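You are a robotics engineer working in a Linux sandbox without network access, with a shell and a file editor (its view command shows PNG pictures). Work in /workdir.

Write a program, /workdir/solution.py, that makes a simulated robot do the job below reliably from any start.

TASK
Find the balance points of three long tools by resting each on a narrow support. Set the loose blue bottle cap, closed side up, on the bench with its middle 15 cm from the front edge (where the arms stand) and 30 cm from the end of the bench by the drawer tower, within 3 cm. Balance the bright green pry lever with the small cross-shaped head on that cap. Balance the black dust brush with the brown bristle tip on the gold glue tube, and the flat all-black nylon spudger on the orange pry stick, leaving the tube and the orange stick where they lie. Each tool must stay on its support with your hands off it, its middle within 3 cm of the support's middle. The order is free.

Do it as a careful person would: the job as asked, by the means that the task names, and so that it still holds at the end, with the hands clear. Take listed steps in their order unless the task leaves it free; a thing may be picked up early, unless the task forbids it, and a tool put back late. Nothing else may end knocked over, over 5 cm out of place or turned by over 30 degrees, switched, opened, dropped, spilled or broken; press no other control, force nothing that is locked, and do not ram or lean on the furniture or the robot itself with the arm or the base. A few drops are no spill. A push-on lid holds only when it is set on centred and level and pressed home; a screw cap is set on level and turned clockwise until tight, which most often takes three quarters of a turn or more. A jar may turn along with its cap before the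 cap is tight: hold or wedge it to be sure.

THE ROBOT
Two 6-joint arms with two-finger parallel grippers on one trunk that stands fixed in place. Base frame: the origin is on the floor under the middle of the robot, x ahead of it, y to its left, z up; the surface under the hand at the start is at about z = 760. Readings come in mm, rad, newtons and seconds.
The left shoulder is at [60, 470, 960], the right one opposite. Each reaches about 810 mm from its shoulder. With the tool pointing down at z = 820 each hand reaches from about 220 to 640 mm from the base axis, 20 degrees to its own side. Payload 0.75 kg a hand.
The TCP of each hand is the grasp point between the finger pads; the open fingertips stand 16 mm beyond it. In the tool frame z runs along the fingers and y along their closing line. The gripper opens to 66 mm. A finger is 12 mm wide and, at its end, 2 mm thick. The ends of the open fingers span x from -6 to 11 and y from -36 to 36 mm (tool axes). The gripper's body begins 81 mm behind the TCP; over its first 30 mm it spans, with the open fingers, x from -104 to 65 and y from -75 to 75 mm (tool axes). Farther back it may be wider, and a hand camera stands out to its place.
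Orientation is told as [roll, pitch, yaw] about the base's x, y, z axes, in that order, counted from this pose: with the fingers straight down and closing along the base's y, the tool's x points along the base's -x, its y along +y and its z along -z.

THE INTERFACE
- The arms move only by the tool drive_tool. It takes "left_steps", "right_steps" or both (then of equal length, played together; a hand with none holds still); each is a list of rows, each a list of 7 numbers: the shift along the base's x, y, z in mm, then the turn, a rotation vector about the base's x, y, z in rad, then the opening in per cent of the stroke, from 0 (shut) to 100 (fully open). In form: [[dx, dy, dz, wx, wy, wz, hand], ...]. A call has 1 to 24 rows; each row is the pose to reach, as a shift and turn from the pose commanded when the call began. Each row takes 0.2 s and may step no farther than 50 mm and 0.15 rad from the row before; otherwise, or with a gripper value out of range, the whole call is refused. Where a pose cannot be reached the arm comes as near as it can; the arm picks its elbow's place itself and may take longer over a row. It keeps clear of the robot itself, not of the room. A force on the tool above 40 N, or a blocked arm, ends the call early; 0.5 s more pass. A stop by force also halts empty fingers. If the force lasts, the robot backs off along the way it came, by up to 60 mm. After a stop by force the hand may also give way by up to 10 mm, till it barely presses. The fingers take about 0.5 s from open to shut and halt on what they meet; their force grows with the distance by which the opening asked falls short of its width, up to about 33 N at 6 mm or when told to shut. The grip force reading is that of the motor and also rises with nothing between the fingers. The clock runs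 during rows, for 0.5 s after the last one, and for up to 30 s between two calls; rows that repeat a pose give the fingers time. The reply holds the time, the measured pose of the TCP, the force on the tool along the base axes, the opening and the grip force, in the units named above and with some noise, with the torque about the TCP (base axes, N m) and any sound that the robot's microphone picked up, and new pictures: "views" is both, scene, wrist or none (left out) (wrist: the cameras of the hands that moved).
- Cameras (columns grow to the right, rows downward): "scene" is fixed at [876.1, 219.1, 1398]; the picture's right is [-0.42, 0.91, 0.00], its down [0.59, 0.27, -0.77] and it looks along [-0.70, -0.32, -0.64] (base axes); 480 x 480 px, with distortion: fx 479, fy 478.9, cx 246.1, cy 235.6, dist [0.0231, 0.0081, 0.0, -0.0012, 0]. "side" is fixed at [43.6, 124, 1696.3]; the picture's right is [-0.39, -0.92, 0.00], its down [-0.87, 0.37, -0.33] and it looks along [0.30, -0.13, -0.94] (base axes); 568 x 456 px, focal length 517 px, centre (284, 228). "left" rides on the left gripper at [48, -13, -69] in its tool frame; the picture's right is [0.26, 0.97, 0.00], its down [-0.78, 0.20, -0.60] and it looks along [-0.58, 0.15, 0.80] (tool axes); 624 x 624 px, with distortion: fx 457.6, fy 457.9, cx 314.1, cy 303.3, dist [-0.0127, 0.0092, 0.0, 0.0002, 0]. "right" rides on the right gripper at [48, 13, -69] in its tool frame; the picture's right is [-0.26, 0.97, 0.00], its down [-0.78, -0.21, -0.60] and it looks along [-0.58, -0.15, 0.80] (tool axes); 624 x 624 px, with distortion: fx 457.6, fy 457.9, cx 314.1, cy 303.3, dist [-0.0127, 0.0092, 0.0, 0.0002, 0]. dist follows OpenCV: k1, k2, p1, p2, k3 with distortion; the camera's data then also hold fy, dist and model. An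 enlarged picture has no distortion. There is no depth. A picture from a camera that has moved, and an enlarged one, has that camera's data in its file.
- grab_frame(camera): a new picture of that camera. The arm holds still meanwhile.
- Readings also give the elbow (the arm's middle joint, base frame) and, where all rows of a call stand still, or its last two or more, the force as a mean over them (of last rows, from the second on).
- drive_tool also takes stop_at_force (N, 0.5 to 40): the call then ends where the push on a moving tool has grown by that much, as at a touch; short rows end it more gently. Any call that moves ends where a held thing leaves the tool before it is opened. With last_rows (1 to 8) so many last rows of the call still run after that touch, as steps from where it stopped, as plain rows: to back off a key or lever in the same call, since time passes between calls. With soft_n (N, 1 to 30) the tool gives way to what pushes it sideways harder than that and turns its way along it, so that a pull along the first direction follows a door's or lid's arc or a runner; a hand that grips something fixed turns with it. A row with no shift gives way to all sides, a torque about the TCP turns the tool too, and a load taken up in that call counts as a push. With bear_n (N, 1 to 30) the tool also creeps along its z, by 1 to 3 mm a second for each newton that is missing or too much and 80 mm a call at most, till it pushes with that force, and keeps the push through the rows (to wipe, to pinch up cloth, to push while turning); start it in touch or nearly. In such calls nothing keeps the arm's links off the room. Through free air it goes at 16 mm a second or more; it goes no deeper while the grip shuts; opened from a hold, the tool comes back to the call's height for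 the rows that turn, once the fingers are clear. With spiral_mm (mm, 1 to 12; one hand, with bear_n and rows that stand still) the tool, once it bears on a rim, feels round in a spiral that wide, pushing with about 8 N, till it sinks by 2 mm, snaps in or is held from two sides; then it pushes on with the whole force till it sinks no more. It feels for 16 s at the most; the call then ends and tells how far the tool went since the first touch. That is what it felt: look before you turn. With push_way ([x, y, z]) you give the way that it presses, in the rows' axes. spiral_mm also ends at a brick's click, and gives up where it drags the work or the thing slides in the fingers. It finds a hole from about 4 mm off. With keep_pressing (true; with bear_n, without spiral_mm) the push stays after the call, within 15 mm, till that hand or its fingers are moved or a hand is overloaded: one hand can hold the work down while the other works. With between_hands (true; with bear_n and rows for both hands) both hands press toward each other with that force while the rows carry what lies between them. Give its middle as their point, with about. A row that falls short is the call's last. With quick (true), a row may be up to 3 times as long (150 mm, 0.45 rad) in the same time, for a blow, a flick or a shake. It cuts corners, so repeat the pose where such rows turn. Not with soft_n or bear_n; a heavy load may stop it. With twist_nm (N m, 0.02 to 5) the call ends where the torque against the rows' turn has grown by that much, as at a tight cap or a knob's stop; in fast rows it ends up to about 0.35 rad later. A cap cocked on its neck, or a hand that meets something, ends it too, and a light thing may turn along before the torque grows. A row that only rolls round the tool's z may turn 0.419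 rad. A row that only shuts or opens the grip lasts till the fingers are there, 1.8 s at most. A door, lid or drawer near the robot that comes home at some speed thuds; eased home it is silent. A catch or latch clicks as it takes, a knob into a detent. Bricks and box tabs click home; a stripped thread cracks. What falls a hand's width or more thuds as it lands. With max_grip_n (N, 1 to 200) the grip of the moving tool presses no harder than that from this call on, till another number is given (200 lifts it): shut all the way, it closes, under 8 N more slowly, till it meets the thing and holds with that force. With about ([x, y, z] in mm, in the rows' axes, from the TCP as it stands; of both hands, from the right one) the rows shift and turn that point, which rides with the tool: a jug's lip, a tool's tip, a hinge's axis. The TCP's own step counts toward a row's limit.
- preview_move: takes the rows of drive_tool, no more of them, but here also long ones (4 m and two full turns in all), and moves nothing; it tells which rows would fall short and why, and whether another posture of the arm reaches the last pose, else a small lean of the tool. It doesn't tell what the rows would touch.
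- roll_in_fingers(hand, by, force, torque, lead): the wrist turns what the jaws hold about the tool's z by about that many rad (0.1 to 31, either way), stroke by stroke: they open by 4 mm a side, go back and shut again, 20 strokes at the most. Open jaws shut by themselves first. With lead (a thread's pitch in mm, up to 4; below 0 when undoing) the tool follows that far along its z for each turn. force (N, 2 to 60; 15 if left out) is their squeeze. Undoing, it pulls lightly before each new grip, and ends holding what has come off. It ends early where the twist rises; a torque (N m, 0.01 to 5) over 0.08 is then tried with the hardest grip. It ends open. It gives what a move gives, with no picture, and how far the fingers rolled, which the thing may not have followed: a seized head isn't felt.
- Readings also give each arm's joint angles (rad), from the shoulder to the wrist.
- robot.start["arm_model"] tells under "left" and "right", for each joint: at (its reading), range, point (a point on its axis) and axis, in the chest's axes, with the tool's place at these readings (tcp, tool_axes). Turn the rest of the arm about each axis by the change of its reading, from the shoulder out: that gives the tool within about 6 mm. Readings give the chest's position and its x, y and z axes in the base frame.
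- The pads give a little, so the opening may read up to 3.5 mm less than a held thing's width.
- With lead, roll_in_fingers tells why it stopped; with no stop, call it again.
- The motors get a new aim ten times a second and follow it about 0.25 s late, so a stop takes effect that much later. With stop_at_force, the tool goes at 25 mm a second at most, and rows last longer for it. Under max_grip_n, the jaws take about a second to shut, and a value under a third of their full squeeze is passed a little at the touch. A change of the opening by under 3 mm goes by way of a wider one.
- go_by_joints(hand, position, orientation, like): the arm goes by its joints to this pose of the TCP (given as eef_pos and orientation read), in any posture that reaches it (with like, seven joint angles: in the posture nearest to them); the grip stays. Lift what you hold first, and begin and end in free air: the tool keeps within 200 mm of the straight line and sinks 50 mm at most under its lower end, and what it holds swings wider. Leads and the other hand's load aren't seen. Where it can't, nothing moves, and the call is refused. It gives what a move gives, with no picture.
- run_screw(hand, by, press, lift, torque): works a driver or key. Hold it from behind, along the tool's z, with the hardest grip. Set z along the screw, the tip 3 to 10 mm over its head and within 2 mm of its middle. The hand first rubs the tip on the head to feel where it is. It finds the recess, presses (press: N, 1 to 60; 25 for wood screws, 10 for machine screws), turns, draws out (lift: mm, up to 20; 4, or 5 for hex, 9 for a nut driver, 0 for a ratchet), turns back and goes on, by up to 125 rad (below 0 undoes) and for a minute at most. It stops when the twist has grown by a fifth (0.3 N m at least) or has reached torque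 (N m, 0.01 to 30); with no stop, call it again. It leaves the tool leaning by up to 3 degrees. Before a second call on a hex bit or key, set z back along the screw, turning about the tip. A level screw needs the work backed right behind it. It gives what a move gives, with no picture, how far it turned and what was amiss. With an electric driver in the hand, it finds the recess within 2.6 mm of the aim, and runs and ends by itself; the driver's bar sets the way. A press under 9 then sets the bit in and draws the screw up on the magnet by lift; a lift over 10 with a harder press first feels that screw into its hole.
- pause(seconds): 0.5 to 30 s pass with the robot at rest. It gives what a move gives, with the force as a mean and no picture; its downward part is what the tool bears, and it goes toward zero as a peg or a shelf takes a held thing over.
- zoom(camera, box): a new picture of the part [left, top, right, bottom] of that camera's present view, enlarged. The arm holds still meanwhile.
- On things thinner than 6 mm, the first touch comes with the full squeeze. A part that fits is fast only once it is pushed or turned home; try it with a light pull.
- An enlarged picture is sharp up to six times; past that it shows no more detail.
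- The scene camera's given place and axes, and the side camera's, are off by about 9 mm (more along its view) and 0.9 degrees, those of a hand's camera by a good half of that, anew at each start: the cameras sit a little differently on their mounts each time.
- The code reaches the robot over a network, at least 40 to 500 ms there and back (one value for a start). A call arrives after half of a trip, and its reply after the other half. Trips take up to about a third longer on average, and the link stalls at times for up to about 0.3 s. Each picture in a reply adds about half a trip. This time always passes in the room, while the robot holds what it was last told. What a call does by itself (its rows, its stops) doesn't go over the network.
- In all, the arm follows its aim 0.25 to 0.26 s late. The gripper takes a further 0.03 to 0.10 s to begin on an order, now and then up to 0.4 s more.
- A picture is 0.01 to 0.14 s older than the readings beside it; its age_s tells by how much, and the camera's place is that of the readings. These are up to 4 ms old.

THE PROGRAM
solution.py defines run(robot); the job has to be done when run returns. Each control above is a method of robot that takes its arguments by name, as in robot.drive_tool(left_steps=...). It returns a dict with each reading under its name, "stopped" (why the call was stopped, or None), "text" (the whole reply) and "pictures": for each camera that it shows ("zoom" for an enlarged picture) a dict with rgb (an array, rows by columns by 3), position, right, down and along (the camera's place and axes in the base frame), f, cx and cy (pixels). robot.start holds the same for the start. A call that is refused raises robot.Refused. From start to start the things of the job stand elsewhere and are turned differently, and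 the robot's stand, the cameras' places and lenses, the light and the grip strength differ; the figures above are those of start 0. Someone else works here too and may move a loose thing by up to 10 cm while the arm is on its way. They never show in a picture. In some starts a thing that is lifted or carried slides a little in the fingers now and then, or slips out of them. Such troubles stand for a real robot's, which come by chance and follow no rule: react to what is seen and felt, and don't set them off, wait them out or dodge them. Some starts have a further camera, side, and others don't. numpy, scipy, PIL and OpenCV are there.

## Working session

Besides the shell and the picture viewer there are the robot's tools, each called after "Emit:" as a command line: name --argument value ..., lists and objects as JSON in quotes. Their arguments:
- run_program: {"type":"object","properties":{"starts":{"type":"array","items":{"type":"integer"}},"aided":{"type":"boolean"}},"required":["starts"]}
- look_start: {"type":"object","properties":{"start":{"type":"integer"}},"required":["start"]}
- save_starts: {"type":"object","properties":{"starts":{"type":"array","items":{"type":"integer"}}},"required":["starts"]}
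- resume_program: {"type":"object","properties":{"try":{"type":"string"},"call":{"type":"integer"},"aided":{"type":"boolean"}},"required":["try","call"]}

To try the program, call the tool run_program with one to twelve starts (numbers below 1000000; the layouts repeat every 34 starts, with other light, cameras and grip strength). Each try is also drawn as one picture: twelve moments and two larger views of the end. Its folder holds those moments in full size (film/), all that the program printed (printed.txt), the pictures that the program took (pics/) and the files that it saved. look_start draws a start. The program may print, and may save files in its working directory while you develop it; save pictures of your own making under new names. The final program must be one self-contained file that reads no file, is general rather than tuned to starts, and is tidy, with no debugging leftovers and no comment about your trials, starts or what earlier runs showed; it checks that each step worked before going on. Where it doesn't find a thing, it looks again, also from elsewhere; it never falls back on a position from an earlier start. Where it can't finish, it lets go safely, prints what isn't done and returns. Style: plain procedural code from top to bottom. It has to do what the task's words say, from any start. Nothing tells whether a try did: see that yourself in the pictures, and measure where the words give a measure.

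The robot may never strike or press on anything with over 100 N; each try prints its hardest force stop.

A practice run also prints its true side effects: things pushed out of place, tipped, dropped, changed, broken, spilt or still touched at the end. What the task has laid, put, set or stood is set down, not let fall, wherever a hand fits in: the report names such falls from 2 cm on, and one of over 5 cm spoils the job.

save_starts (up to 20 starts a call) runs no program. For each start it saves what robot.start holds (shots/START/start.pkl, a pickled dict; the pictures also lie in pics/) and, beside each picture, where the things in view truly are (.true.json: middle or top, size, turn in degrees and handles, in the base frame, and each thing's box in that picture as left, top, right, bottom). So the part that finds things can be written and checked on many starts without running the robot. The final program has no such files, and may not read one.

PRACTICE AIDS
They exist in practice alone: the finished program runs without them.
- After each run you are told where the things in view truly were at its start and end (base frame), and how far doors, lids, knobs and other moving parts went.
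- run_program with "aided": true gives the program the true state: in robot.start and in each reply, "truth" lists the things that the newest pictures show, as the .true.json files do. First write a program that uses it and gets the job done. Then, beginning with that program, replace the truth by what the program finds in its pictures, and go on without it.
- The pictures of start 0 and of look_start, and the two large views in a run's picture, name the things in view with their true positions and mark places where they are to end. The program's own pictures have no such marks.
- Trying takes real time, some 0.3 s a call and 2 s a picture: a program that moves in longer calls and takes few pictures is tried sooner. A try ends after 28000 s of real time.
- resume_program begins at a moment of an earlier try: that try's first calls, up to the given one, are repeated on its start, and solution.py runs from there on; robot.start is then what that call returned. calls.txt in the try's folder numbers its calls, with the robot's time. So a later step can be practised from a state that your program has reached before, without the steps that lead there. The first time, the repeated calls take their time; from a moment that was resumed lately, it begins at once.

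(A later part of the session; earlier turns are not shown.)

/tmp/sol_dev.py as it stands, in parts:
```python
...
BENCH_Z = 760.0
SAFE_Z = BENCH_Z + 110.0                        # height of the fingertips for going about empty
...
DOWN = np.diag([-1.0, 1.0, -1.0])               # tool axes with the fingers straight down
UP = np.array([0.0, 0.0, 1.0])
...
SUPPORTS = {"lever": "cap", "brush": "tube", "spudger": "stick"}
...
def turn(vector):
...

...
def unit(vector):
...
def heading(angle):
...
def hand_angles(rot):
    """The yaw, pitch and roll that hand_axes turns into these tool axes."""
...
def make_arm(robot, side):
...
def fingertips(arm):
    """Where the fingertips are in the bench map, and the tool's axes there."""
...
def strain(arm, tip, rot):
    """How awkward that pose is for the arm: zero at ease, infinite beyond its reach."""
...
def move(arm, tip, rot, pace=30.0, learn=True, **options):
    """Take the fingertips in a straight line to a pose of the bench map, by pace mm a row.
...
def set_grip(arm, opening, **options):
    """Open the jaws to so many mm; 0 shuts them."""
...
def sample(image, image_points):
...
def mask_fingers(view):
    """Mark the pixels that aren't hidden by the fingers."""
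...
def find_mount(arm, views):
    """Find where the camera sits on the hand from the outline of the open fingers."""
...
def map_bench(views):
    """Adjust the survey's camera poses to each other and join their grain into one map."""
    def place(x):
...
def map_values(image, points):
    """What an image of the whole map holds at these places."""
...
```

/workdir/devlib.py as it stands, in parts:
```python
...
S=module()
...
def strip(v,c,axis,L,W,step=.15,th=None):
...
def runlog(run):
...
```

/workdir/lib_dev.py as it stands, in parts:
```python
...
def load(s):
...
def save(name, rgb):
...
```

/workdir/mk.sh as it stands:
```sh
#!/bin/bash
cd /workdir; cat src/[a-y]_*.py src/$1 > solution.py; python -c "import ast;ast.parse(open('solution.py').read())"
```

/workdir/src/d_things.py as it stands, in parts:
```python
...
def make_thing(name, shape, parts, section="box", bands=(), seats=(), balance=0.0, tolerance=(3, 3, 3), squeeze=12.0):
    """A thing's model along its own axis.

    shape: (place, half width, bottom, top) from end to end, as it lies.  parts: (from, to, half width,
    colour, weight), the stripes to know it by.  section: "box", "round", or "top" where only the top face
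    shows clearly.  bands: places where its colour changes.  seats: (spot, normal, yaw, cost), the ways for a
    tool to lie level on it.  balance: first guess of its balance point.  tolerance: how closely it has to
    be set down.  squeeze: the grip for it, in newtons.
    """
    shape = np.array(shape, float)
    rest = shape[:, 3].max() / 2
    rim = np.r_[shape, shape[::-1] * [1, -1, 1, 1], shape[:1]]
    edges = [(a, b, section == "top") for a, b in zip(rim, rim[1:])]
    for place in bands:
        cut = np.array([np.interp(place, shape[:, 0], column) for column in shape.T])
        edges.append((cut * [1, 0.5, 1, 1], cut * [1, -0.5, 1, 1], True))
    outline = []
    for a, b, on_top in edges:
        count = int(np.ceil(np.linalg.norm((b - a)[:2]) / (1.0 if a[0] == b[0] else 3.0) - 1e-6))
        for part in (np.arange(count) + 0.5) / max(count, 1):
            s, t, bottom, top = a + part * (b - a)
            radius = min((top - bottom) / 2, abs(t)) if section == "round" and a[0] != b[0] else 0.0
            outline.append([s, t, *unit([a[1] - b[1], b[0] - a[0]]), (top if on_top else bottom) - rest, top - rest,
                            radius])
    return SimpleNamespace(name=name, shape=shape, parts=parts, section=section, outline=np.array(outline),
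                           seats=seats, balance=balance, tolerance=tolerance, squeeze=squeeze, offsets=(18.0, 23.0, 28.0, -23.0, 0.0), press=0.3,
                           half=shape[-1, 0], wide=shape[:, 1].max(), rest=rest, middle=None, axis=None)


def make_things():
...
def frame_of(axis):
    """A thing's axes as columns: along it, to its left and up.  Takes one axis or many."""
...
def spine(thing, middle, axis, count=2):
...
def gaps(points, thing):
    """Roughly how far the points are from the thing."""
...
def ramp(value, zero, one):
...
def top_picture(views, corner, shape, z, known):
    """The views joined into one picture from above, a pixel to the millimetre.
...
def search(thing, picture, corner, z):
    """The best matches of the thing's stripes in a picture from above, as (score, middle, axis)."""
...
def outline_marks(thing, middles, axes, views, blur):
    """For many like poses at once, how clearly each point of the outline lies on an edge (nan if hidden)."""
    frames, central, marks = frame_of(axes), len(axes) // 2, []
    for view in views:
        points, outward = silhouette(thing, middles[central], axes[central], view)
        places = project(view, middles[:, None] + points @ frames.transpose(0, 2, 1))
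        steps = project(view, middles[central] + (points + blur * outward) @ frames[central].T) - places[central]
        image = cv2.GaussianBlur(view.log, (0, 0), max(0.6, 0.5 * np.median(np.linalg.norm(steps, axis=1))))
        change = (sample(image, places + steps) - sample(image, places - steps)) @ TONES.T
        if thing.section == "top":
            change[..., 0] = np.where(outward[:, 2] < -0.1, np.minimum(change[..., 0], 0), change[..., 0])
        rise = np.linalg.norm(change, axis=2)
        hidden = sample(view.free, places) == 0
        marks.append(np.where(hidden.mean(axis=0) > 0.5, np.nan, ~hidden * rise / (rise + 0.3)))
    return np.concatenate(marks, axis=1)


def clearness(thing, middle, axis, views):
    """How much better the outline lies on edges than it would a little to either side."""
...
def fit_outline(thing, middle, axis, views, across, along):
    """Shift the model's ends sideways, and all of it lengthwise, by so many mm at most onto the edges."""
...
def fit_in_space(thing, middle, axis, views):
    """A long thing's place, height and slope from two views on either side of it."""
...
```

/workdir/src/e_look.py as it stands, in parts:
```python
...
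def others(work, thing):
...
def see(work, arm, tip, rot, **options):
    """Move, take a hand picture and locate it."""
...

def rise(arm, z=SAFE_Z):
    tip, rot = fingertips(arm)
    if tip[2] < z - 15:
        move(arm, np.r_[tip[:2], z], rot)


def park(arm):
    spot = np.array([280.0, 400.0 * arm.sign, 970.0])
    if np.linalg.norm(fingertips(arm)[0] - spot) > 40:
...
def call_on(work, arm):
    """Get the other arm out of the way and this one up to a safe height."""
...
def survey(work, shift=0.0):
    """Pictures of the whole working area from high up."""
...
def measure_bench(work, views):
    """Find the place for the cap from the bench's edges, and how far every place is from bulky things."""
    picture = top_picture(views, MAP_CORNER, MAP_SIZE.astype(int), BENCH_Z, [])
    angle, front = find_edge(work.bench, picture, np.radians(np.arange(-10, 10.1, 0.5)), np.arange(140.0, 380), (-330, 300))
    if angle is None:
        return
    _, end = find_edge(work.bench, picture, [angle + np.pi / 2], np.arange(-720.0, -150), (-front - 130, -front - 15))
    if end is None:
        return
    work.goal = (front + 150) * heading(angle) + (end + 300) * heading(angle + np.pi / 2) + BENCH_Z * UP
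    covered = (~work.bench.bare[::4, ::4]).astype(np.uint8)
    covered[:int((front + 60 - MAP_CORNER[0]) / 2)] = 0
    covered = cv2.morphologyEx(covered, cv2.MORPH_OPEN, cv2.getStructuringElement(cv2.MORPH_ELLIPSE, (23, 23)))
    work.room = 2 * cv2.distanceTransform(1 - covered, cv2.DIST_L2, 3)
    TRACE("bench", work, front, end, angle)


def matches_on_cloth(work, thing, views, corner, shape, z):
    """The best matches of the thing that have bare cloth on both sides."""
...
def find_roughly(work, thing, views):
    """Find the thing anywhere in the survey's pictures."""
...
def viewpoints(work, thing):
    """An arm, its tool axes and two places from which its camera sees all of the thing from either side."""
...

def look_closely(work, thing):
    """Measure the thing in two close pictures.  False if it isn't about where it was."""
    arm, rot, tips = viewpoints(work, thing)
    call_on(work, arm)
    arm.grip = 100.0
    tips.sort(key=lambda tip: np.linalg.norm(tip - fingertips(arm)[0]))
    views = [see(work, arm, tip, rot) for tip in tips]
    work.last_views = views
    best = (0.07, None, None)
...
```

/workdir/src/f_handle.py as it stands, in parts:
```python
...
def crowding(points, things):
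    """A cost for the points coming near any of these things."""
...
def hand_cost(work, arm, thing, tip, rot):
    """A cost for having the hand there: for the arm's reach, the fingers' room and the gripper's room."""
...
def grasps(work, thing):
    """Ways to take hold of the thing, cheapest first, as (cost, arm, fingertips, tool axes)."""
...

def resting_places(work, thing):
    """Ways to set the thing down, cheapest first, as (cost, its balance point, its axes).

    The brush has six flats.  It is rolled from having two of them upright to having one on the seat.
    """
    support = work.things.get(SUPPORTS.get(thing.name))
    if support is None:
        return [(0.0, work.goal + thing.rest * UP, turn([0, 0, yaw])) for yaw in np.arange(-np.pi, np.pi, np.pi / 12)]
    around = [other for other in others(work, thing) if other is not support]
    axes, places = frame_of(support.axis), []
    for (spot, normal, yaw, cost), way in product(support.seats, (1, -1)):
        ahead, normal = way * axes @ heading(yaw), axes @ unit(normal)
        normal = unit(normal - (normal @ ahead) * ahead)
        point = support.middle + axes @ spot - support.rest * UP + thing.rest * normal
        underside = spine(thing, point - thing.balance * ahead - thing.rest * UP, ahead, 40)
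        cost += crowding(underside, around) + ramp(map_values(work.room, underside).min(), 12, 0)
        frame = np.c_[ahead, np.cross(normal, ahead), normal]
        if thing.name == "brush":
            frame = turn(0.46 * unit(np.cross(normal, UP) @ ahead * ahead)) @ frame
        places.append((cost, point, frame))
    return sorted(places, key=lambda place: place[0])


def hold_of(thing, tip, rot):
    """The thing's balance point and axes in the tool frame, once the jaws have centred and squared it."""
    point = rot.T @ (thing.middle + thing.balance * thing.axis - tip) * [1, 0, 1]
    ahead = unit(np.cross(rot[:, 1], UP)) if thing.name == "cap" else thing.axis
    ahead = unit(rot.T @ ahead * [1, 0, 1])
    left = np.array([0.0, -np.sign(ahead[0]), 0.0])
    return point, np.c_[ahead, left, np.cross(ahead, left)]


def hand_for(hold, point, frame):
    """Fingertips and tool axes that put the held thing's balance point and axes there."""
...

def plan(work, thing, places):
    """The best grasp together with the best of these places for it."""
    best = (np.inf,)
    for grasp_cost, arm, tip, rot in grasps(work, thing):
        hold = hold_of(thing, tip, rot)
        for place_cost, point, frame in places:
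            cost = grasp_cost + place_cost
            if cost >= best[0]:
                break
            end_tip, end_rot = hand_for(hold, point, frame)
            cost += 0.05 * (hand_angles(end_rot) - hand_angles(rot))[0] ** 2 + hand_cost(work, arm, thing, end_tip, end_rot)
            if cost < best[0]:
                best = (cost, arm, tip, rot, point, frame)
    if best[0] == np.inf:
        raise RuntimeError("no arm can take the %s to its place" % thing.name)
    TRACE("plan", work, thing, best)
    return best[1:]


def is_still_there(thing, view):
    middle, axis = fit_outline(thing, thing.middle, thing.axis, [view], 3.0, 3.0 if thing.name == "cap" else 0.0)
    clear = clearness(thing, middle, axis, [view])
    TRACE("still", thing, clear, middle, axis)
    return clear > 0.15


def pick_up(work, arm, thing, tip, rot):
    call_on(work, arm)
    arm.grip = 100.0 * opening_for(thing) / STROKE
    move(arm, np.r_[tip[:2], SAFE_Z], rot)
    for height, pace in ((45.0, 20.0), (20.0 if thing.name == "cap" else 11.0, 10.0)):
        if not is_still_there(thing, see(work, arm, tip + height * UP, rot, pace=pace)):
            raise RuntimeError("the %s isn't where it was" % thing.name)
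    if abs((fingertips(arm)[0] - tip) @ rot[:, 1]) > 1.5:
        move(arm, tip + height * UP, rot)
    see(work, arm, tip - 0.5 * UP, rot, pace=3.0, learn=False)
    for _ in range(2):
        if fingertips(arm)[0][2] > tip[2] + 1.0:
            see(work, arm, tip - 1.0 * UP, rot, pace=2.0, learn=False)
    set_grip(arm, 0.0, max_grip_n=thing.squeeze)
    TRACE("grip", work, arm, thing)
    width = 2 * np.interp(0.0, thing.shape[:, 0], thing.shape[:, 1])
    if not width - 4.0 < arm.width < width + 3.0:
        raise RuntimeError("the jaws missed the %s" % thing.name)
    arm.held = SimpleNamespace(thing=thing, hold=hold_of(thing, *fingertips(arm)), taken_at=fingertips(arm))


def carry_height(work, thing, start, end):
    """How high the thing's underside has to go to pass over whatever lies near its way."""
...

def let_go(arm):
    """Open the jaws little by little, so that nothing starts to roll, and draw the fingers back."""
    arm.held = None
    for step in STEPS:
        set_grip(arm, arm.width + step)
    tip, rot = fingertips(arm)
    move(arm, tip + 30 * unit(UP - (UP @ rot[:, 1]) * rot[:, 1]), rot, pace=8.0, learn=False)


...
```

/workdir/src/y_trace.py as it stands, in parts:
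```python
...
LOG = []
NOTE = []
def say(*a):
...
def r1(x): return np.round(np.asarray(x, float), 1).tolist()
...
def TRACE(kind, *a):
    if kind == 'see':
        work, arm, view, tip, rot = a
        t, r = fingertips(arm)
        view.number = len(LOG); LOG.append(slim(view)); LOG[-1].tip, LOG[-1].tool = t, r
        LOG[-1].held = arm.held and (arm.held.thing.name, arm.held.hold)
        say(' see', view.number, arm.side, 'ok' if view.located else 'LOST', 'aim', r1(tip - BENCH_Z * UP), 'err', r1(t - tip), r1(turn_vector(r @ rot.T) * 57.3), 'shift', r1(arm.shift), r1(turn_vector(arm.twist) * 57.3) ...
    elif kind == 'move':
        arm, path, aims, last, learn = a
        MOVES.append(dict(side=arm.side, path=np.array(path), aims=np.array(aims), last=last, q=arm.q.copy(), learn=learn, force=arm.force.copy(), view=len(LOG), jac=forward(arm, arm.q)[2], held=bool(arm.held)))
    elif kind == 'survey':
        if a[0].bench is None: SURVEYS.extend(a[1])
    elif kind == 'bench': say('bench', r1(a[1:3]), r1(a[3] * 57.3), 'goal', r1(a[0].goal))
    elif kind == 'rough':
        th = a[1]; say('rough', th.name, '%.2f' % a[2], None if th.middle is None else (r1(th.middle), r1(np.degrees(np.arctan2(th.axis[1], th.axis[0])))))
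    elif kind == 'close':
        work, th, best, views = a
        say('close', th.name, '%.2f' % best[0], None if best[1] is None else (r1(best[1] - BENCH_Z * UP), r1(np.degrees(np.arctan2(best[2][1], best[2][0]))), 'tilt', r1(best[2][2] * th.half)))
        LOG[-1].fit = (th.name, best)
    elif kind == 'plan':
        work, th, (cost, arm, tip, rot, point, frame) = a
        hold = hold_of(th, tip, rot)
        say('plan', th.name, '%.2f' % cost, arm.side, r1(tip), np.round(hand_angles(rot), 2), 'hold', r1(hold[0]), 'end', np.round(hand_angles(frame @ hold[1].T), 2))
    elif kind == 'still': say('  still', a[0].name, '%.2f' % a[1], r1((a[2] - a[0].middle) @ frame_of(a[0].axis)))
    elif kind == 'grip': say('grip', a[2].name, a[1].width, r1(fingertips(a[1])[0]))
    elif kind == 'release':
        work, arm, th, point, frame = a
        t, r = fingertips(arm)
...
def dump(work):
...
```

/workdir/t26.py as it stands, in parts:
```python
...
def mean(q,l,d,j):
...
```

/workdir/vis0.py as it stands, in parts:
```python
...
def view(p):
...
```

View /workdir/v/show.png

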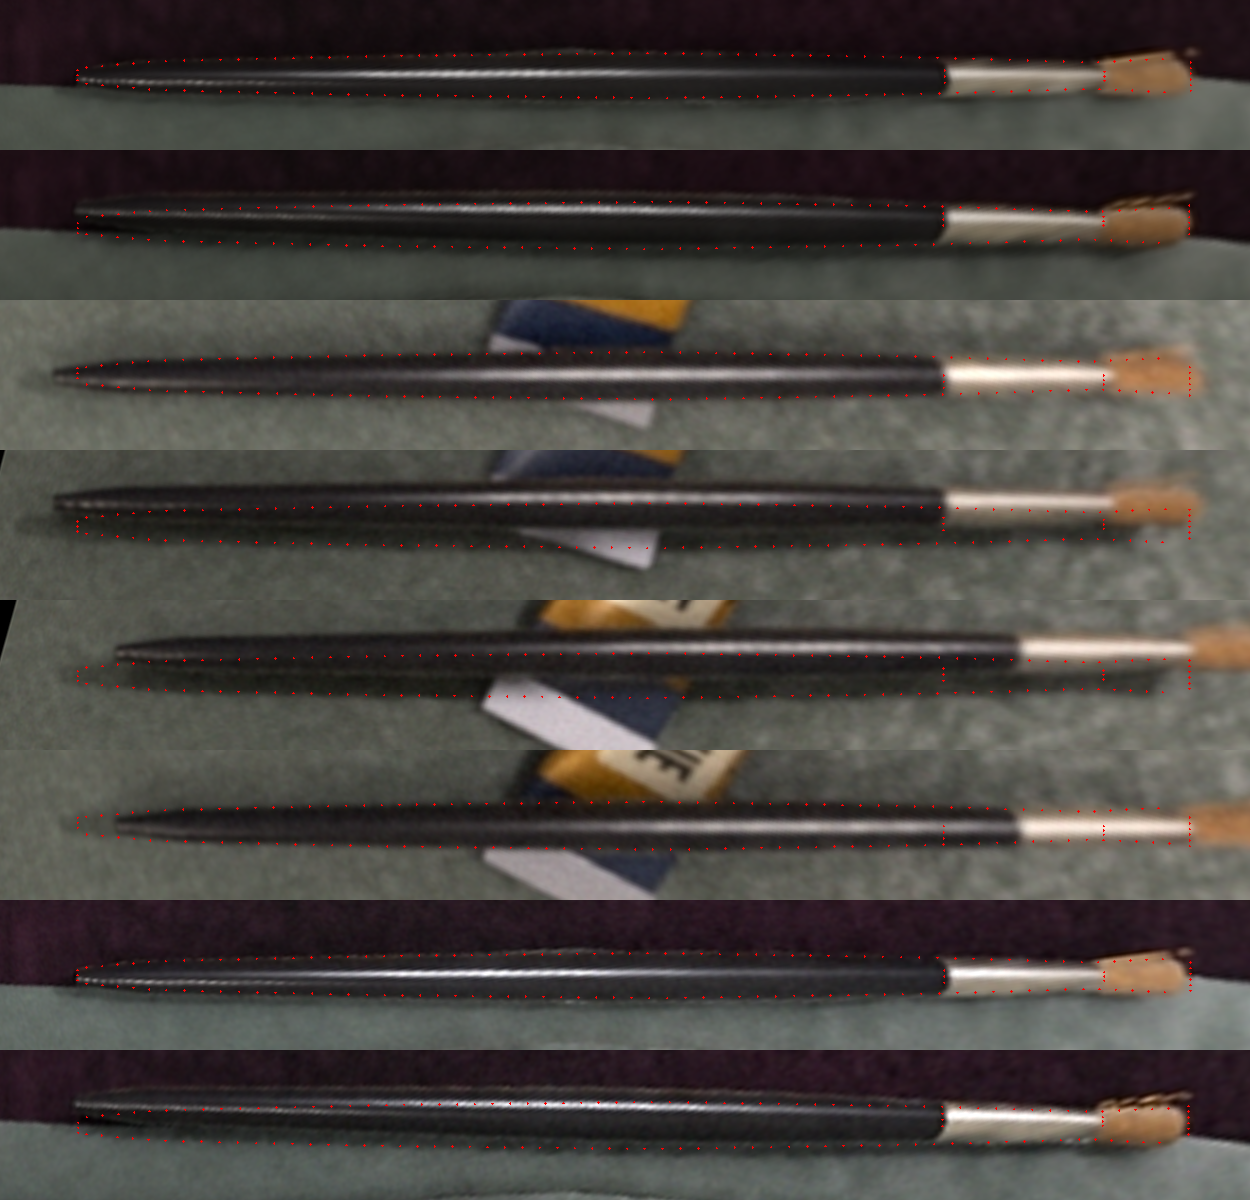

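```bash
cd /workdir && python - <<'EOF'
import re
p='src/d_things.py'; s=open(p).read()
s=s.replace("""            outline.append([s, t, *unit([a[1] - b[1], b[0] - a[0]]), (top if on_top else bottom) - rest, top - rest,
                            radius])
    return SimpleNamespace(name=name, shape=shape, parts=parts, section=section, outline=np.array(outline),
""","""            outline.append([s, t, *unit([a[1] - b[1], b[0] - a[0]]), (top if on_top else bottom) - rest, top - rest,
                            radius])
    white = np.array([any(start < point[0] < end and colour == "white" and weight > 0
                          for start, end, _, colour, weight in parts) for point in outline])
    return SimpleNamespace(name=name, shape=shape, parts=parts, section=section, outline=np.array(outline), white=white,
""")
s=s.replace("""        if thing.section == "top":
            change[..., 0] = np.where(outward[:, 2] < -0.1, np.minimum(change[..., 0], 0), change[..., 0])
        rise = np.linalg.norm(change, axis=2)
        hidden = sample(view.free, places) == 0
        marks.append(np.where(hidden.mean(axis=0) > 0.5, np.nan, ~hidden * rise / (rise + 0.3)))
""","""        lighter = thing.white | (thing.section == "top") & (outward[:, 2] < -0.1)
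        change[..., 0] = np.where(lighter, np.minimum(change[..., 0], 0), change[..., 0])
        rise = np.linalg.norm(change, axis=2)
        hidden = sample(view.free, places) == 0
        weights = (1 + 2 * thing.white) / np.mean(1 + 2 * thing.white)
        marks.append(np.where(hidden.mean(axis=0) > 0.5, np.nan, ~hidden * weights * rise / (rise + 0.3)))
""")
open(p,'w').write(s)
EOF
cat > t33.py <<'EOF'
from devlib import *
D=pickle.load(open('/tmp/brushlooks.pkl','rb'))
th=S.make_things()['brush']; E=[]
for run,n,z,a,b in D:
    for v in (a,b): v.log=np.log(v.rgb.astype(np.float32)+12)
    sc,m,ax=b.fit[1]; best=(0,)
    corner,shape=m[:2]-th.half-30,(int(2*th.half)+60,)*2
    for pair in ([a,b],[b,a]):
        for score,mid,axis in S.search(th,S.top_picture(pair[:1],corner,shape,773,[]),corner,773)[:1]:
            pose=S.fit_in_space(th,mid,axis,pair); r=score*S.clearness(th,*pose,[a,b])
            if r>best[0]: best=(r,*pose)
    E.append(best[1][2]-z)
    if abs(E[-1])>1.6 or np.linalg.norm(best[1]-m)>1: print(run,n,z,round(E[-1],1),round(best[0],2),'tilt',round(best[2][2]*87.5,1),round(ax[2]*87.5,1),(best[1]-m).round(1))
    del a.log,b.log
print(np.sort(E).round(1))
EOF
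time python t33.py
```

```text
016_start23 3 763.6 1.6 0.36 tilt -0.1 0.0 [ 0.2 -0.  -0.2]
017_start36 24 765.5 0.1 0.38 tilt -1.4 -1.4 [ 1.3 -0.2 -0.1]
017_start36 34 772.5 0.5 0.4 tilt -0.7 -1.1 [-1.2  0.6  0.1]
017_start36 61 772.5 -0.2 0.33 tilt -2.9 -0.9 [ 2.2  1.  -0.9]
017_start63 3 763.6 1.6 0.41 tilt -0.5 0.4 [ 0.1 -0.1  0.3]
018_start41 3 763.6 -2.7 0.29 tilt 3.7 3.2 [ 0.4  0.  -0.7]
018_start56 34 772.5 0.2 0.31 tilt -0.6 0.6 [ 1.6  0.8 -0.4]
018_start66 33 765.5 0.7 0.32 tilt -1.6 0.9 [-5.5  1.   7.7]
018_start66 72 769.5 -0.3 0.31 tilt -0.7 0.4 [3.9 5.8 8. ]
019_start50 3 763.6 1.7 0.4 tilt -0.5 -0.2 [-0.  -0.   0.1]
019_start75 3 763.6 -3.0 0.31 tilt 3.2 4.7 [ 1.  -0.1  0.5]
019_start90 44 769.5 0.9 0.36 tilt 7.7 6.3 [-1.1  0.3  0.4]
[-3.  -2.7 -0.5 -0.4 -0.4 -0.3 -0.2 -0.2 -0.2 -0.1  0.1  0.1  0.2  0.2  0.2  0.2  0.2  0.2  0.3  0.3  0.3  0.3  0.3  0.4  0.4  0.4  0.4  0.4  0.5  0.5  0.5  0.5  0.5  0.5  0.6  0.6  0.6  0.6  0.7
  0.7  0.7  0.7  0.7  0.7  0.7  0.8  0.9  0.9  0.9  0.9  1.   1.   1.   1.   1.   1.   1.1  1.1  1.1  1.1  1.1  1.2  1.2  1.2  1.2  1.4  1.4  1.5  1.5  1.5  1.6  1.6  1.7]
real	1m37.766s
user	1m38.588s
sys	0m2.100s
```

```bash
cd /workdir && cat > t34.py <<'EOF'
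from devlib import *
D=pickle.load(open('/tmp/brushlooks.pkl','rb'))
th=S.make_things()['brush']; ims=[]
for run,n,z,a,b in D:
    if (run,n) not in (('017_start36',61),('018_start56',34)): continue
    for v in (a,b): v.log=np.log(v.rgb.astype(np.float32)+12)
    sc,m,ax=b.fit[1]; best=(0,)
    corner,shape=m[:2]-th.half-30,(int(2*th.half)+60,)*2
    for pair in ([a,b],[b,a]):
        for score,mid,axis in S.search(th,S.top_picture(pair[:1],corner,shape,773,[]),corner,773)[:1]:
            pose=S.fit_in_space(th,mid,axis,pair); r=score*S.clearness(th,*pose,[a,b]); print(r,pose[0]-m,pose[1][2]*87.5)
            if r>best[0]: best=(r,*pose)
    for pose in ((m,ax),best[1:]):
        for v in (a,b): ims.append(strip(v,*pose,100,9,.16,th))
save('v/show.png',np.vstack(ims))
EOF
python t34.py
```

```text
0.3272784132816932 [ 2.21  1.03 -0.95] -2.8587238040189766
0.3212488383884058 [ 2.35  1.04 -1.11] -2.909547497638808
0.2966249726987107 [ 1.63  0.84 -0.4 ] -0.5835835933386149
0.3123337932266022 [ 1.59  0.82 -0.4 ] -0.5836079077773834
```

View /workdir/v/show.png

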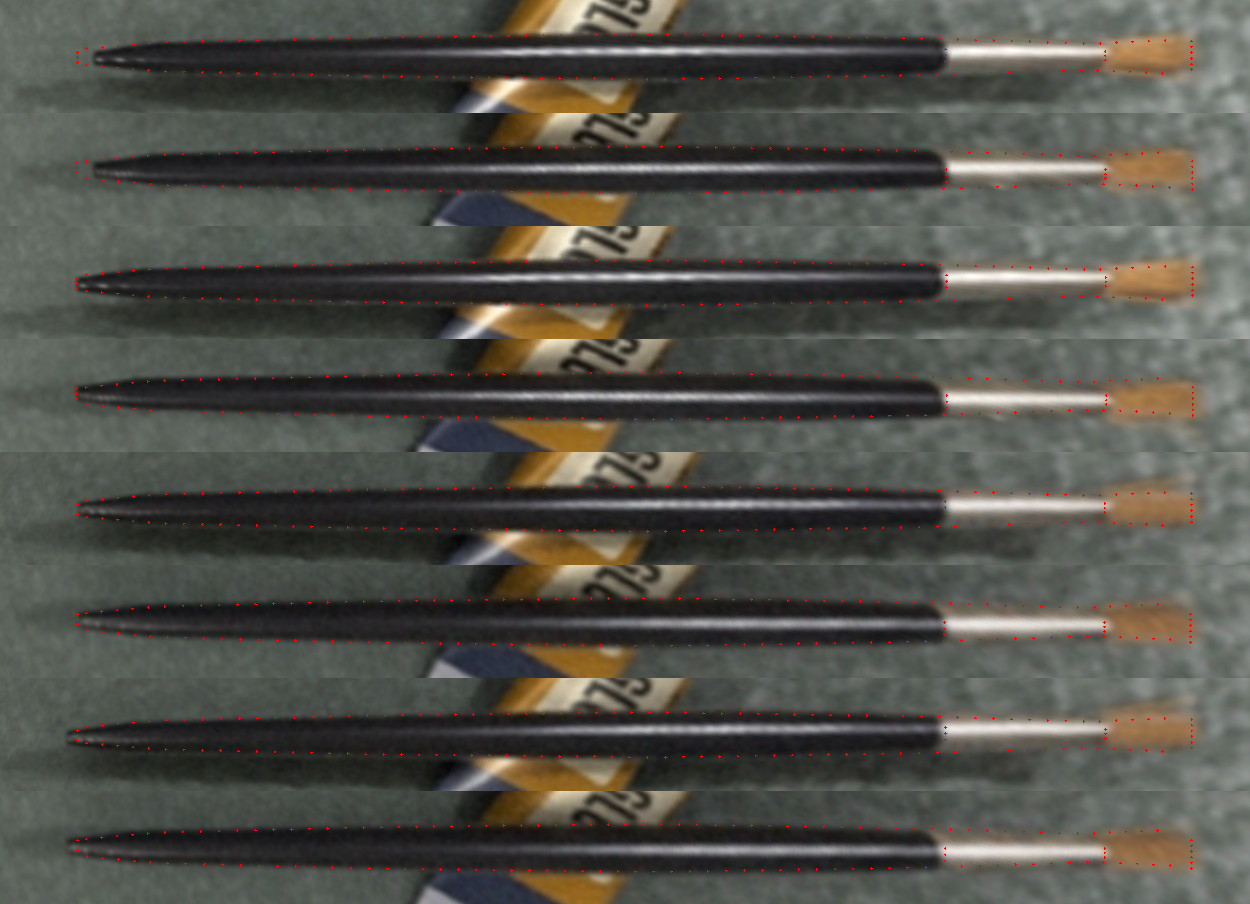

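```bash
cd /workdir && sed -i 's/weights = (1 + 2 \* thing.white) \/ np.mean(1 + 2 \* thing.white)/weights = (1 + thing.white) \/ np.mean(1 + thing.white)/' src/d_things.py && time python t33.py
```

```text
016_start23 3 763.6 1.6 0.34 tilt -0.2 0.0 [ 0.2 -0.  -0.2]
017_start36 24 765.5 0.1 0.37 tilt -1.4 -1.4 [ 1.  -0.1 -0.1]
017_start36 61 772.5 0.0 0.33 tilt -2.6 -0.9 [ 2.2  1.  -0.7]
018_start41 3 763.6 -2.7 0.27 tilt 3.4 3.2 [ 0.5  0.1 -0.7]
018_start66 33 765.5 0.9 0.31 tilt -1.5 0.9 [-5.6  1.   7.8]
018_start66 72 769.5 -0.1 0.31 tilt -0.5 0.4 [3.2 5.4 8.2]
019_start75 3 763.6 -3.0 0.31 tilt 2.9 4.7 [ 1.2 -0.3  0.5]
[-3.  -2.7 -0.3 -0.3 -0.2 -0.1 -0.1 -0.1 -0.1  0.   0.   0.1  0.2  0.2  0.2  0.2  0.3  0.3  0.3  0.3  0.3  0.3  0.3  0.4  0.4  0.4  0.4  0.4  0.4  0.5  0.5  0.5  0.6  0.6  0.6  0.6  0.6  0.7  0.7
  0.7  0.7  0.7  0.7  0.7  0.8  0.8  0.8  0.8  0.9  0.9  0.9  0.9  1.   1.   1.   1.   1.   1.1  1.1  1.1  1.1  1.2  1.2  1.2  1.2  1.3  1.3  1.3  1.4  1.4  1.5  1.5  1.6]
real	1m34.058s
user	1m36.446s
sys	0m1.983s
```

```bash
cd /workdir && python - <<'EOF'
p='src/e_look.py'; s=open(p).read()
s=s.replace('''def rise(arm, z=SAFE_Z):
    tip, rot = fingertips(arm)
    if tip[2] < z - 15:
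        move(arm, np.r_[tip[:2], z], rot)
''','''def rise(arm, z=SAFE_Z):
    """Lift the hand, drawing it in as far as the arm's reach asks for."""
    tip, rot = fingertips(arm)
    if tip[2] < z - 15:
        inward = np.r_[unit([330.0, 300.0 * arm.sign] - tip[:2]), 0.0]
        ways = [np.r_[tip[:2], z] + back * inward for back in range(0, 150, 10)]
        move(arm, next((way for way in ways if strain(arm, way, rot) < np.inf), ways[0]), rot)
''')
s=s.replace('''    """Find the place for the cap from the bench's edges, and how far every place is from bulky things."""''',
'''    """Find the bench's edges, from them the place for the cap, and how far every place is from bulky things."""''')
s=s.replace('''    if angle is None:
        return
''','''    if angle is None:
        return False
''').replace('''    if end is None:
        return
    work.goal''','''    if end is None:
        return False
    work.inward = heading(angle)
    work.goal''').replace('''    TRACE("bench", work, front, end, angle)
''','''    TRACE("bench", work, front, end, angle)
    return True
''')
a=s.index('def look_closely')
s=s[:a]+'''def measure(work, thing, views):
    """Measure the thing in two close pictures.  False if it isn't about where it was."""
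    best = (0.07, None, None)
    corner, shape = thing.middle[:2] - thing.half - 110, (int(2 * thing.half) + 220,) * 2
    for pair in (views, views[::-1]):
        for score, middle, axis in matches_on_cloth(work, thing, pair[:1], corner, shape, thing.middle[2]):
            for way in (1, -1) if thing.section == "top" else (1,):
                if thing.name in SUPPORTS:
                    pose = fit_in_space(thing, middle, way * axis, pair)
                else:
                    pose = fit_outline(thing, middle, axis, pair, 6, 10)
                rating = score * clearness(thing, *pose, views)
                if rating > best[0]:
                    best = (rating, *pose)
    TRACE("close", work, thing, best, views)
    if best[1] is None or not all(view.located for view in views):
        return False
    moved = np.linalg.norm((best[1] - thing.middle)[:2]) > 20
    thing.middle, thing.axis = best[1:]
    line = spine(thing, thing.middle, thing.axis, 30)
    if (line[:, 2].max() < BENCH_Z + thing.rest + 4 and thing.name in SUPPORTS
            and all(gaps(line * [1, 1, 0], other).min() > 0 for other in others(work, thing))):
        thing.middle, thing.axis = fit_outline(thing, np.r_[thing.middle[:2], BENCH_Z + thing.rest],
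                                               unit(thing.axis * [1, 1, 0]), views, 2, 3)
    return not moved


def look_at(work, thing):
    """Measure the thing from close by, hunting for it where it has gone; returns the pictures."""
    for attempt in range(6):
        if thing.middle is None or attempt in (2, 4):
            find_roughly(work, thing, survey(work, 6.0 * attempt))
        if thing.middle is not None:
            arm, rot, tips = viewpoints(work, thing)
            call_on(work, arm)
            arm.grip = 100.0
            tips.sort(key=lambda tip: np.linalg.norm(tip - fingertips(arm)[0]))
            views = [see(work, arm, tip, rot) for tip in tips]
            if measure(work, thing, views):
                return views
    thing.middle = None
    raise RuntimeError("the %s wasn't found" % thing.name)
'''
open(p,'w').write(s)

p='src/f_handle.py'; s=open(p).read()
a=s.index('def resting_places'); b=s.index('def hold_of')
s=s[:a]+'''def underside(thing, point, frame):
    """Points all over the thing's foot, with its balance point and axes there."""
    grid = [(s - thing.balance, side * np.interp(s, *thing.shape[:, :2].T), -thing.rest)
            for s in np.linspace(-thing.half, thing.half, 30) for side in (-1, 0, 1)]
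    return point + grid @ frame.T


def resting_places(work, thing):
    """Ways to set the thing down where it belongs, cheapest first, as (cost, its balance point, its axes)."""
    if thing.name == "cap":
        return [(0.0, work.goal + thing.rest * UP, turn([0, 0, yaw])) for yaw in np.arange(-np.pi, np.pi, np.pi / 12)]
    support = work.things[SUPPORTS[thing.name]]
    around = [other for other in others(work, thing) if other is not support]
    axes, places = frame_of(support.axis), []
    for (spot, normal, yaw, cost), way in product(support.seats, (1, -1)):
        ahead, normal = way * axes @ heading(yaw), axes @ unit(normal)
        normal = unit(normal - (normal @ ahead) * ahead)
        point = support.middle + axes @ spot - support.rest * UP + thing.rest * normal
        frame = np.c_[ahead, np.cross(normal, ahead), normal]
        foot = underside(thing, point, frame)
        places.append((cost + crowding(foot, around) + ramp(map_values(work.room, foot).min(), 12, 0), point, frame))
    return sorted(places, key=lambda place: place[0])


def spare_places(work, thing, near, apart):
    """Free spots of the bench near that point, but so many mm apart from it, in the form of resting_places."""
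    arm = min(work.arms, key=lambda arm: strain(arm, near, DOWN))
    places = []
    for x, y, yaw in product(range(-90, 91, 30), range(-210, 211, 30), (-0.5, 0.0, 0.5)):
        point, frame = np.r_[near[:2] + (x, y), BENCH_Z + thing.rest], turn([0, 0, yaw])
        foot = underside(thing, point, frame)
        room = min([gaps(foot, other).min() for other in others(work, thing)] + [map_values(work.room, foot).min()])
        if ((foot - work.goal) @ work.inward).min() > -135 and np.linalg.norm(foot - near, axis=1).min() > apart:
            cost = strain(arm, point, DOWN) + np.hypot(x, y) / 600 + 3 * ramp(room, 30, 0)
            cost += 0.5 * (1 - map_values(work.bench.bare, foot).mean())
            places += [(cost, point, frame), (cost, point, frame * [-1, -1, 1])]
    return sorted(places, key=lambda place: place[0])


'''+s[b:]
a=s.index('def plan'); b=s.index('def is_still_there')
s=s[:a]+'''def plan(work, thing, places):
    """The best grasp together with the best of these places for it."""
    best = SimpleNamespace(cost=np.inf)
    for grasp_cost, arm, tip, rot in grasps(work, thing):
        hold = hold_of(thing, tip, rot)
        for place_cost, point, frame in places:
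            cost = grasp_cost + place_cost
            if cost >= best.cost:
                break
            end_tip, end_rot = hand_for(hold, point, frame)
            cost += 0.05 * (hand_angles(end_rot) - hand_angles(rot))[0] ** 2 + hand_cost(work, arm, thing, end_tip, end_rot)
            if cost < best.cost:
                best = SimpleNamespace(cost=cost, arm=arm, tip=tip, rot=rot, point=point, frame=frame)
    TRACE("plan", work, thing, best)
    return best


'''+s[b:]
s=s.replace("""    arm.held = SimpleNamespace(thing=thing, hold=hold_of(thing, *fingertips(arm)), taken_at=fingertips(arm))""",
"""    hold = hold_of(thing, *fingertips(arm))
    tip, rot = fingertips(arm)
    arm.held = SimpleNamespace(thing=thing, hold=hold, taken_from=(tip + rot @ hold[0], rot @ hold[1]))""")
a=s.index('def let_go')
s=s[:a]+'''def let_go(arm, steps=(13.0,)):
    """Open the jaws by these steps, and draw the fingers back between their two sides."""
    arm.held, width = None, arm.width
    for step in steps:
        if step == 0:
            set_grip(arm, 0.0, max_grip_n=1.0)
        else:
            set_grip(arm, width + step)
    tip, rot = fingertips(arm)
    move(arm, tip + 30 * unit(UP - (UP @ rot[:, 1]) * rot[:, 1]), rot, pace=8.0, learn=False)


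def set_down(work, arm, point, frame, support=None):
    """Carry the held thing to a resting spot, lower it there by sight and let go."""
    thing, hold = arm.held.thing, arm.held.hold
    start = thing.middle + thing.balance * thing.axis
    height = carry_height(work, thing, start, point) + thing.rest
    tip, rot = fingertips(arm)
    see(work, arm, tip + (height - start[2]) * UP, rot, pace=6.0, learn=False)
    if thing.name == "brush" and arm.width < 7.6 - 0.047 * abs(hold[0] @ hold[1][:, 0]):
        frame = frame @ turn([np.copysign(0.46, frame[2, 1]) * -1, 0, 0])
    view = see(work, arm, *hand_for(hold, np.r_[point[:2], height], frame), pace=15.0)
    if support is not None and not is_still_there(support, view):
        raise RuntimeError("the %s isn't where it was" % support.name)
    for _ in range(4):
        tip, rot = hand_for(hold, point + 4.0 * UP, frame)
        see(work, arm, tip, rot, pace=5.0)
        if support is None or np.all(np.abs((fingertips(arm)[0] - tip) @ frame_of(frame[:, 0])) < thing.tolerance):
            break
    for _ in range(3):
        tip, rot = hand_for(hold, point - thing.press * UP, frame)
        see(work, arm, tip, rot, pace=1.5, learn=False)
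        if fingertips(arm)[0][2] < tip[2] + 0.7:
            break
    TRACE("release", work, arm, thing, point, frame)
    let_go(arm, thing.steps if support else (13.0,))


def carry(work, thing, way, support=None):
    """Take the thing from where it lies to a place, in the way that was planned."""
    if way.cost == np.inf:
        raise RuntimeError("no arm can take the %s to its place" % thing.name)
    pick_up(work, way.arm, thing, way.tip, way.rot)
    set_down(work, way.arm, way.point, way.frame, support)


def back_out(work):
    """After a mishap, put back what is still held, open the jaws and lift the hands."""
    for arm in work.arms:
        try:
            if arm.held and arm.width > 2.0:
                set_down(work, arm, *arm.held.taken_from)
        except (RuntimeError, arm.robot.Refused) as trouble:
            print("while putting it back:", trouble)
        if arm.held or arm.grip == 0:
            let_go(arm)
        rise(arm)
'''
open(p,'w').write(s)

p='src/d_things.py'; s=open(p).read()
s=s.replace("press=0.3,","press=0.3, steps=(13.0,),")
open(p,'w').write(s)
p='src/y_trace.py'; s=open(p).read()
s=s.replace("""        work, th, (cost, arm, tip, rot, point, frame) = a
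""","""        work, th, b = a
        if b.cost == np.inf: return say('plan', th.name, 'none')
        cost, arm, tip, rot, point, frame = b.cost, b.arm, b.tip, b.rot, b.point, b.frame
""").replace("'end', np.round(hand_angles(frame @ hold[1].T), 2))","'end', r1(point), np.round(hand_angles(frame @ hold[1].T), 2))")
s=s.replace("        LOG[-1].fit = (th.name, best)","        LOG[-1].fit = (th.name, best) if not hasattr(LOG[-1], 'fit') else LOG[-1].fit")
open(p,'w').write(s)
EOF
cat > src/g_main.py <<'EOF'


# ---------------------------------------------------------------- the job

def get_ready(work):
    """Survey the bench: calibrate the cameras, map the cloth, and find the edges and the things."""
    for attempt in range(3):
        work.bench = None
        for arm in work.arms:
            arm.mount = None
        views = survey(work, 12.0 * attempt)
        calibrated = True
        for arm in work.arms:
            own = [view for view in views if view.arm is arm]
            calibrated &= find_mount(arm, own)
            for view in own:
                mask_fingers(view)
            arm.lens, arm.free = own[0].lens, own[0].free
        work.bench = map_bench(views)
        TRACE("calibrated", calibrated)
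        if measure_bench(work, views) and (calibrated or attempt == 2):
            for thing in work.things.values():
                find_roughly(work, thing, views)
            return
    raise RuntimeError("the bench's edges weren't found")


def is_balanced(work, thing):
    """Whether the tool lies across its support with both ends in the air."""
    support = work.things[SUPPORTS[thing.name]]
    seat = support.seats[0][0][2]
    lift = min(thing.middle[2] - thing.rest - BENCH_Z, seat)
    foot = spine(thing, thing.middle - thing.rest * UP, thing.axis, 60)
    TRACE("balanced?", thing.name, "apart %.1f lift %.1f tilt %.1f gap %.1f" % (np.linalg.norm(thing.middle - support.middle), lift, thing.axis[2] * thing.half, gaps(foot * [1, 1, 0], support).min()))
    return (np.linalg.norm(thing.middle - support.middle) < 27 and gaps(foot * [1, 1, 0], support).min() < 0
            and lift > 0.35 * seat and abs(thing.axis[2]) * thing.half < 0.6 * lift
            and all(gaps(foot, other).min() > 1.5 for other in others(work, thing) if other is not support))


def check(work, thing):
    """Look at the thing and at its support; True if it is where it belongs."""
    views = look_at(work, thing)
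    if thing.name == "cap":
        return np.linalg.norm((thing.middle - work.goal)[:2]) < 18
    support = work.things[SUPPORTS[thing.name]]
    if support.middle is None or np.linalg.norm(support.middle - thing.middle) > 40 or not measure(work, support, views):
        look_at(work, support)
    return is_balanced(work, thing)
EOF
cat > src/z_brush.py <<'EOF'


VARIANTS = [dict(n='A', press=0.7, st=(1.3, 4.6, 7.9, 13)), dict(n='B', press=0.7, st=(5, 13)), dict(n='C', press=0.7, st=(0, 5, 13)), dict(n='D', press=0.7, st=(0, 1.3, 13))]

def run(robot):
    import traceback
    work = None
    last = [None]
    shown = [None]
    seq = []
    tubeat = []
    class Spy:
        start = robot.start
        Refused = robot.Refused
        def drive_tool(self, **k):
            side = 'left' if 'left_steps' in k else 'right'
            grip_only = not np.any(np.array(k[side + '_steps'])[:, :6])
            r = robot.drive_tool(**k)
            if r['stopped']: say('STOPPED', r['text'][:600])
            for t in r.get('truth') or []:
                if t['name'] == 'glue tube' and work:
                    c = np.array(t['centre'][:2])
                    if tubeat and np.abs(c - tubeat[0]).max() > 0.5:
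                        seq.append('[T%+d%+d %s]' % (*(c - tubeat[0]), 'grip' if grip_only else 'z%.0f' % (r[side + '_eef_pos'][2] - 776)))
                    tubeat[:] = [c]
                if t['name'] == 'dust brush' and work:
                    line = '%d,%d,%d r%d' % (*t['centre'], t['tilt'])
                    if grip_only:
                        if last[0] != shown[0]: seq.append(last[0])
                        seq.append('>w%.1f' % r[side + '_grip_width'])
                        if line != last[0]: seq.append(line)
                        shown[0] = line
                    last[0] = line
            return r
    try:
        spy = Spy()
        work = SimpleNamespace(arms=[make_arm(spy, "left"), make_arm(spy, "right")], things=make_things(), bench=None, room=None)
        get_ready(work)
        thing, tube = work.things['brush'], work.things['tube']
        check(work, thing)
        first = int(abs(robot.start['left_eef_pos'][0]) * 10) % len(VARIANTS)
        for k in range(4):
            V = VARIANTS[(first + k) % len(VARIANTS)]
            thing.press, thing.steps, thing.offsets = V['press'], V['st'], (23.0,)
            try:
                carry(work, thing, plan(work, thing, spare_places(work, thing, tube.middle, 0)))
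                check(work, thing)
                seq.clear()
                places = resting_places(work, thing)
                places = [p for p in places if (p[1] - tube.middle) @ frame_of(tube.axis)[:, 1] > 0]
                say('TRIAL', V['n'])
                carry(work, thing, plan(work, thing, places), tube)
                old = tube.middle
                ok = check(work, thing)
                f = frame_of(tube.axis)
                a = thing.axis @ f
                say('SEQ', ' '.join(seq), '| end', last[0])
                say('RESULT', 'OK ' if ok else 'BAD', 'bp', r1((thing.middle + thing.balance * thing.axis - tube.middle) @ f + [0, 0, 9]), 'az', r1(np.degrees(np.arctan2(a[1], a[0]))), 'pitch', r1(np.degrees(a[2])), 'tube moved', r1(np.linalg.norm(tube.middle - old)))
            except RuntimeError as e:
                say('TROUBLE', e)
                back_out(work)
                check(work, thing)
        for arm in work.arms: park(arm)
    except Exception:
        traceback.print_exc()
    dump(work)
EOF
cat > t35.py <<'EOF'
from devlib import *
import types
L=runlog('017_start46')
rb=types.SimpleNamespace(start=load(12))
bare=np.unpackbits(L['bare']).reshape(1200,2800).astype(bool)
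work=types.SimpleNamespace(arms=[S.make_arm(rb,'left'),S.make_arm(rb,'right')],things=S.make_things(),room=L['room'],goal=np.array([360,-200,760.]),inward=np.array([1.,0,0]),bench=types.SimpleNamespace(bare=bare))
for n,t in work.things.items(): t.middle,t.axis=L['things'][n].middle,L['things'][n].axis; print(n,t.middle,t.axis)
b=work.things['brush']; tube=work.things['tube']
for p in S.resting_places(work,b):
    f=p[2]; g=f@S.turn([-np.copysign(0.46,f[2,1]),0,0]); print(p[0],p[1],f[:,0],f[:,2],g[:,2])
t=time.time(); sp=S.spare_places(work,b,tube.middle,0); print(len(sp),time.time()-t,[(round(p[0],2),p[1]) for p in sp[:8:2]])
S.plan(work,b,sp); print(S.NOTE[-1],time.time()-t)
V=L['views']; n=max(i for i,v in enumerate(V) if hasattr(v,'fit'))
t=time.time(); print(S.measure(work,tube,V[n-1:n+1]) if S.LOG.append(V[n]) is None else 0,S.NOTE[-1],time.time()-t); print(S.is_balanced(work,b),S.NOTE[-1])
EOF
python t35.py; rm -f trace.txt; grep -n "close" runs/009_start0/trace.txt
```

```text
lever [ 329.22 -323.9   762.5 ] [ 1. -0.  0.]
cap [ 465.39 -203.64  768.  ] [0.94 0.34 0.  ]
stick [271.99 209.33 761.5 ] [-0.81  0.58  0.  ]
tube [395.73 -69.74 769.  ] [-0.04  1.    0.  ]
brush [ 401.32 -111.2   765.8 ] [ 1.    0.07 -0.  ]
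spudger [346.1   39.15 762.  ] [ 1.   -0.01  0.  ]
0.0 [399.79 -87.58 773.02] [0.87 0.5  0.  ] [ 0.15 -0.27  0.95] [-0.07  0.12  0.99]
0.0 [399.79 -87.58 773.02] [-0.87 -0.5   0.  ] [ 0.15 -0.27  0.95] [-0.07  0.12  0.99]
0.0 [393.16 -87.86 773.02] [-0.91  0.43  0.  ] [-0.13 -0.28  0.95] [0.06 0.13 0.99]
0.0 [393.16 -87.86 773.02] [ 0.91 -0.43  0.  ] [-0.13 -0.28  0.95] [0.06 0.13 0.99]
600 0.21142196655273438 [(np.float64(0.16), array([ 425.73, -159.74,  763.6 ])), (np.float64(0.18), array([ 305.73, -129.74,  763.6 ])), (np.float64(0.18), array([ 335.73, -159.74,  763.6 ])), (np.float64(0.18), array([ 335.73, -159.74,  763.6 ]))]
plan brush 0.25 right [426.2, -109.4, 762.1] [0.07 0.   0.  ] hold [23.0, -0.0, -3.6] end [425.7, -159.7, 763.6] [0.5 0.  0. ] 0.3028247356414795
True close tube 0.20 ([395.8, -69.8, 9.0], 92.3, 'tilt', 0.0) 0.4867362976074219
False balanced? brush apart 41.9 lift 2.2 tilt -0.4 gap -7.4
10:close cap 0.40 ([471.7, -161.8, 8.0], 143.9, 'tilt', 0.0)
27:close cap 0.43 ([364.1, -151.0, 8.0], 113.0, 'tilt', 0.0)
31:close cap 0.42 ([364.3, -151.2, 8.0], 162.9, 'tilt', 0.0)
34:close lever 0.50 ([407.2, -353.5, 2.3], -0.2, 'tilt', -1.5)
51:close lever 0.45 ([368.8, -151.5, 18.3], -0.2, 'tilt', -1.1)
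55:close tube 0.19 ([393.3, -44.3, 9.0], 89.4, 'tilt', 0.0)
58:close brush 0.36 ([288.4, 105.2, 4.6], -0.1, 'tilt', -0.5)
75:close brush 0.36 ([389.9, -58.1, 15.1], 36.0, 'tilt', 12.9)
79:close stick 0.63 ([402.7, 198.8, 1.5], 114.4, 'tilt', 0.0)
82:close spudger 0.37 ([287.1, 135.7, 4.1], -0.0, 'tilt', -0.8)
101:close spudger 0.62 ([397.2, 197.3, 5.4], 24.3, 'tilt', 0.1)
```

```bash
cd /workdir && cat > t36.py <<'EOF'
from devlib import *
import types
L=runlog('009_start0'); V=L['views']
work=types.SimpleNamespace(things=S.make_things(),bench=types.SimpleNamespace(bare=np.ones((1200,2800),bool)))
for n,t in work.things.items(): t.middle,t.axis=L['things'][n].middle,L['things'][n].axis
for i,v in enumerate(V):
    if hasattr(v,'fit') and v.fit[0] in S.SUPPORTS:
        sup=work.things[S.SUPPORTS[v.fit[0]]]
        if np.linalg.norm(v.fit[1][1]-sup.middle)<40:
            S.LOG.append(v); m=sup.middle; print(S.measure(work,sup,V[i-1:i+1]),S.NOTE[-1],sup.middle-m, S.is_balanced(work,work.things[v.fit[0]]),S.NOTE[-1])
EOF
python t36.py; rm -f trace.txt; ./mk.sh z_brush.py
```

```text
True close cap 0.32 ([364.2, -151.1, 8.0], 13.4, 'tilt', 0.0) [-0.1   0.06  0.  ] True balanced? lever apart 11.3 lift 15.8 tilt -1.1 gap -15.5
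True close tube 0.09 ([383.7, -40.9, 9.0], 71.6, 'tilt', 0.0) [-9.68  3.37  0.  ] False balanced? brush apart 19.3 lift 9.6 tilt 12.9 gap -12.6
True close stick 0.45 ([402.7, 198.7, 1.5], 114.9, 'tilt', 0.0) [-0.05 -0.07  0.  ] True balanced? spudger apart 6.9 lift 3.0 tilt 0.1 gap -4.8
```

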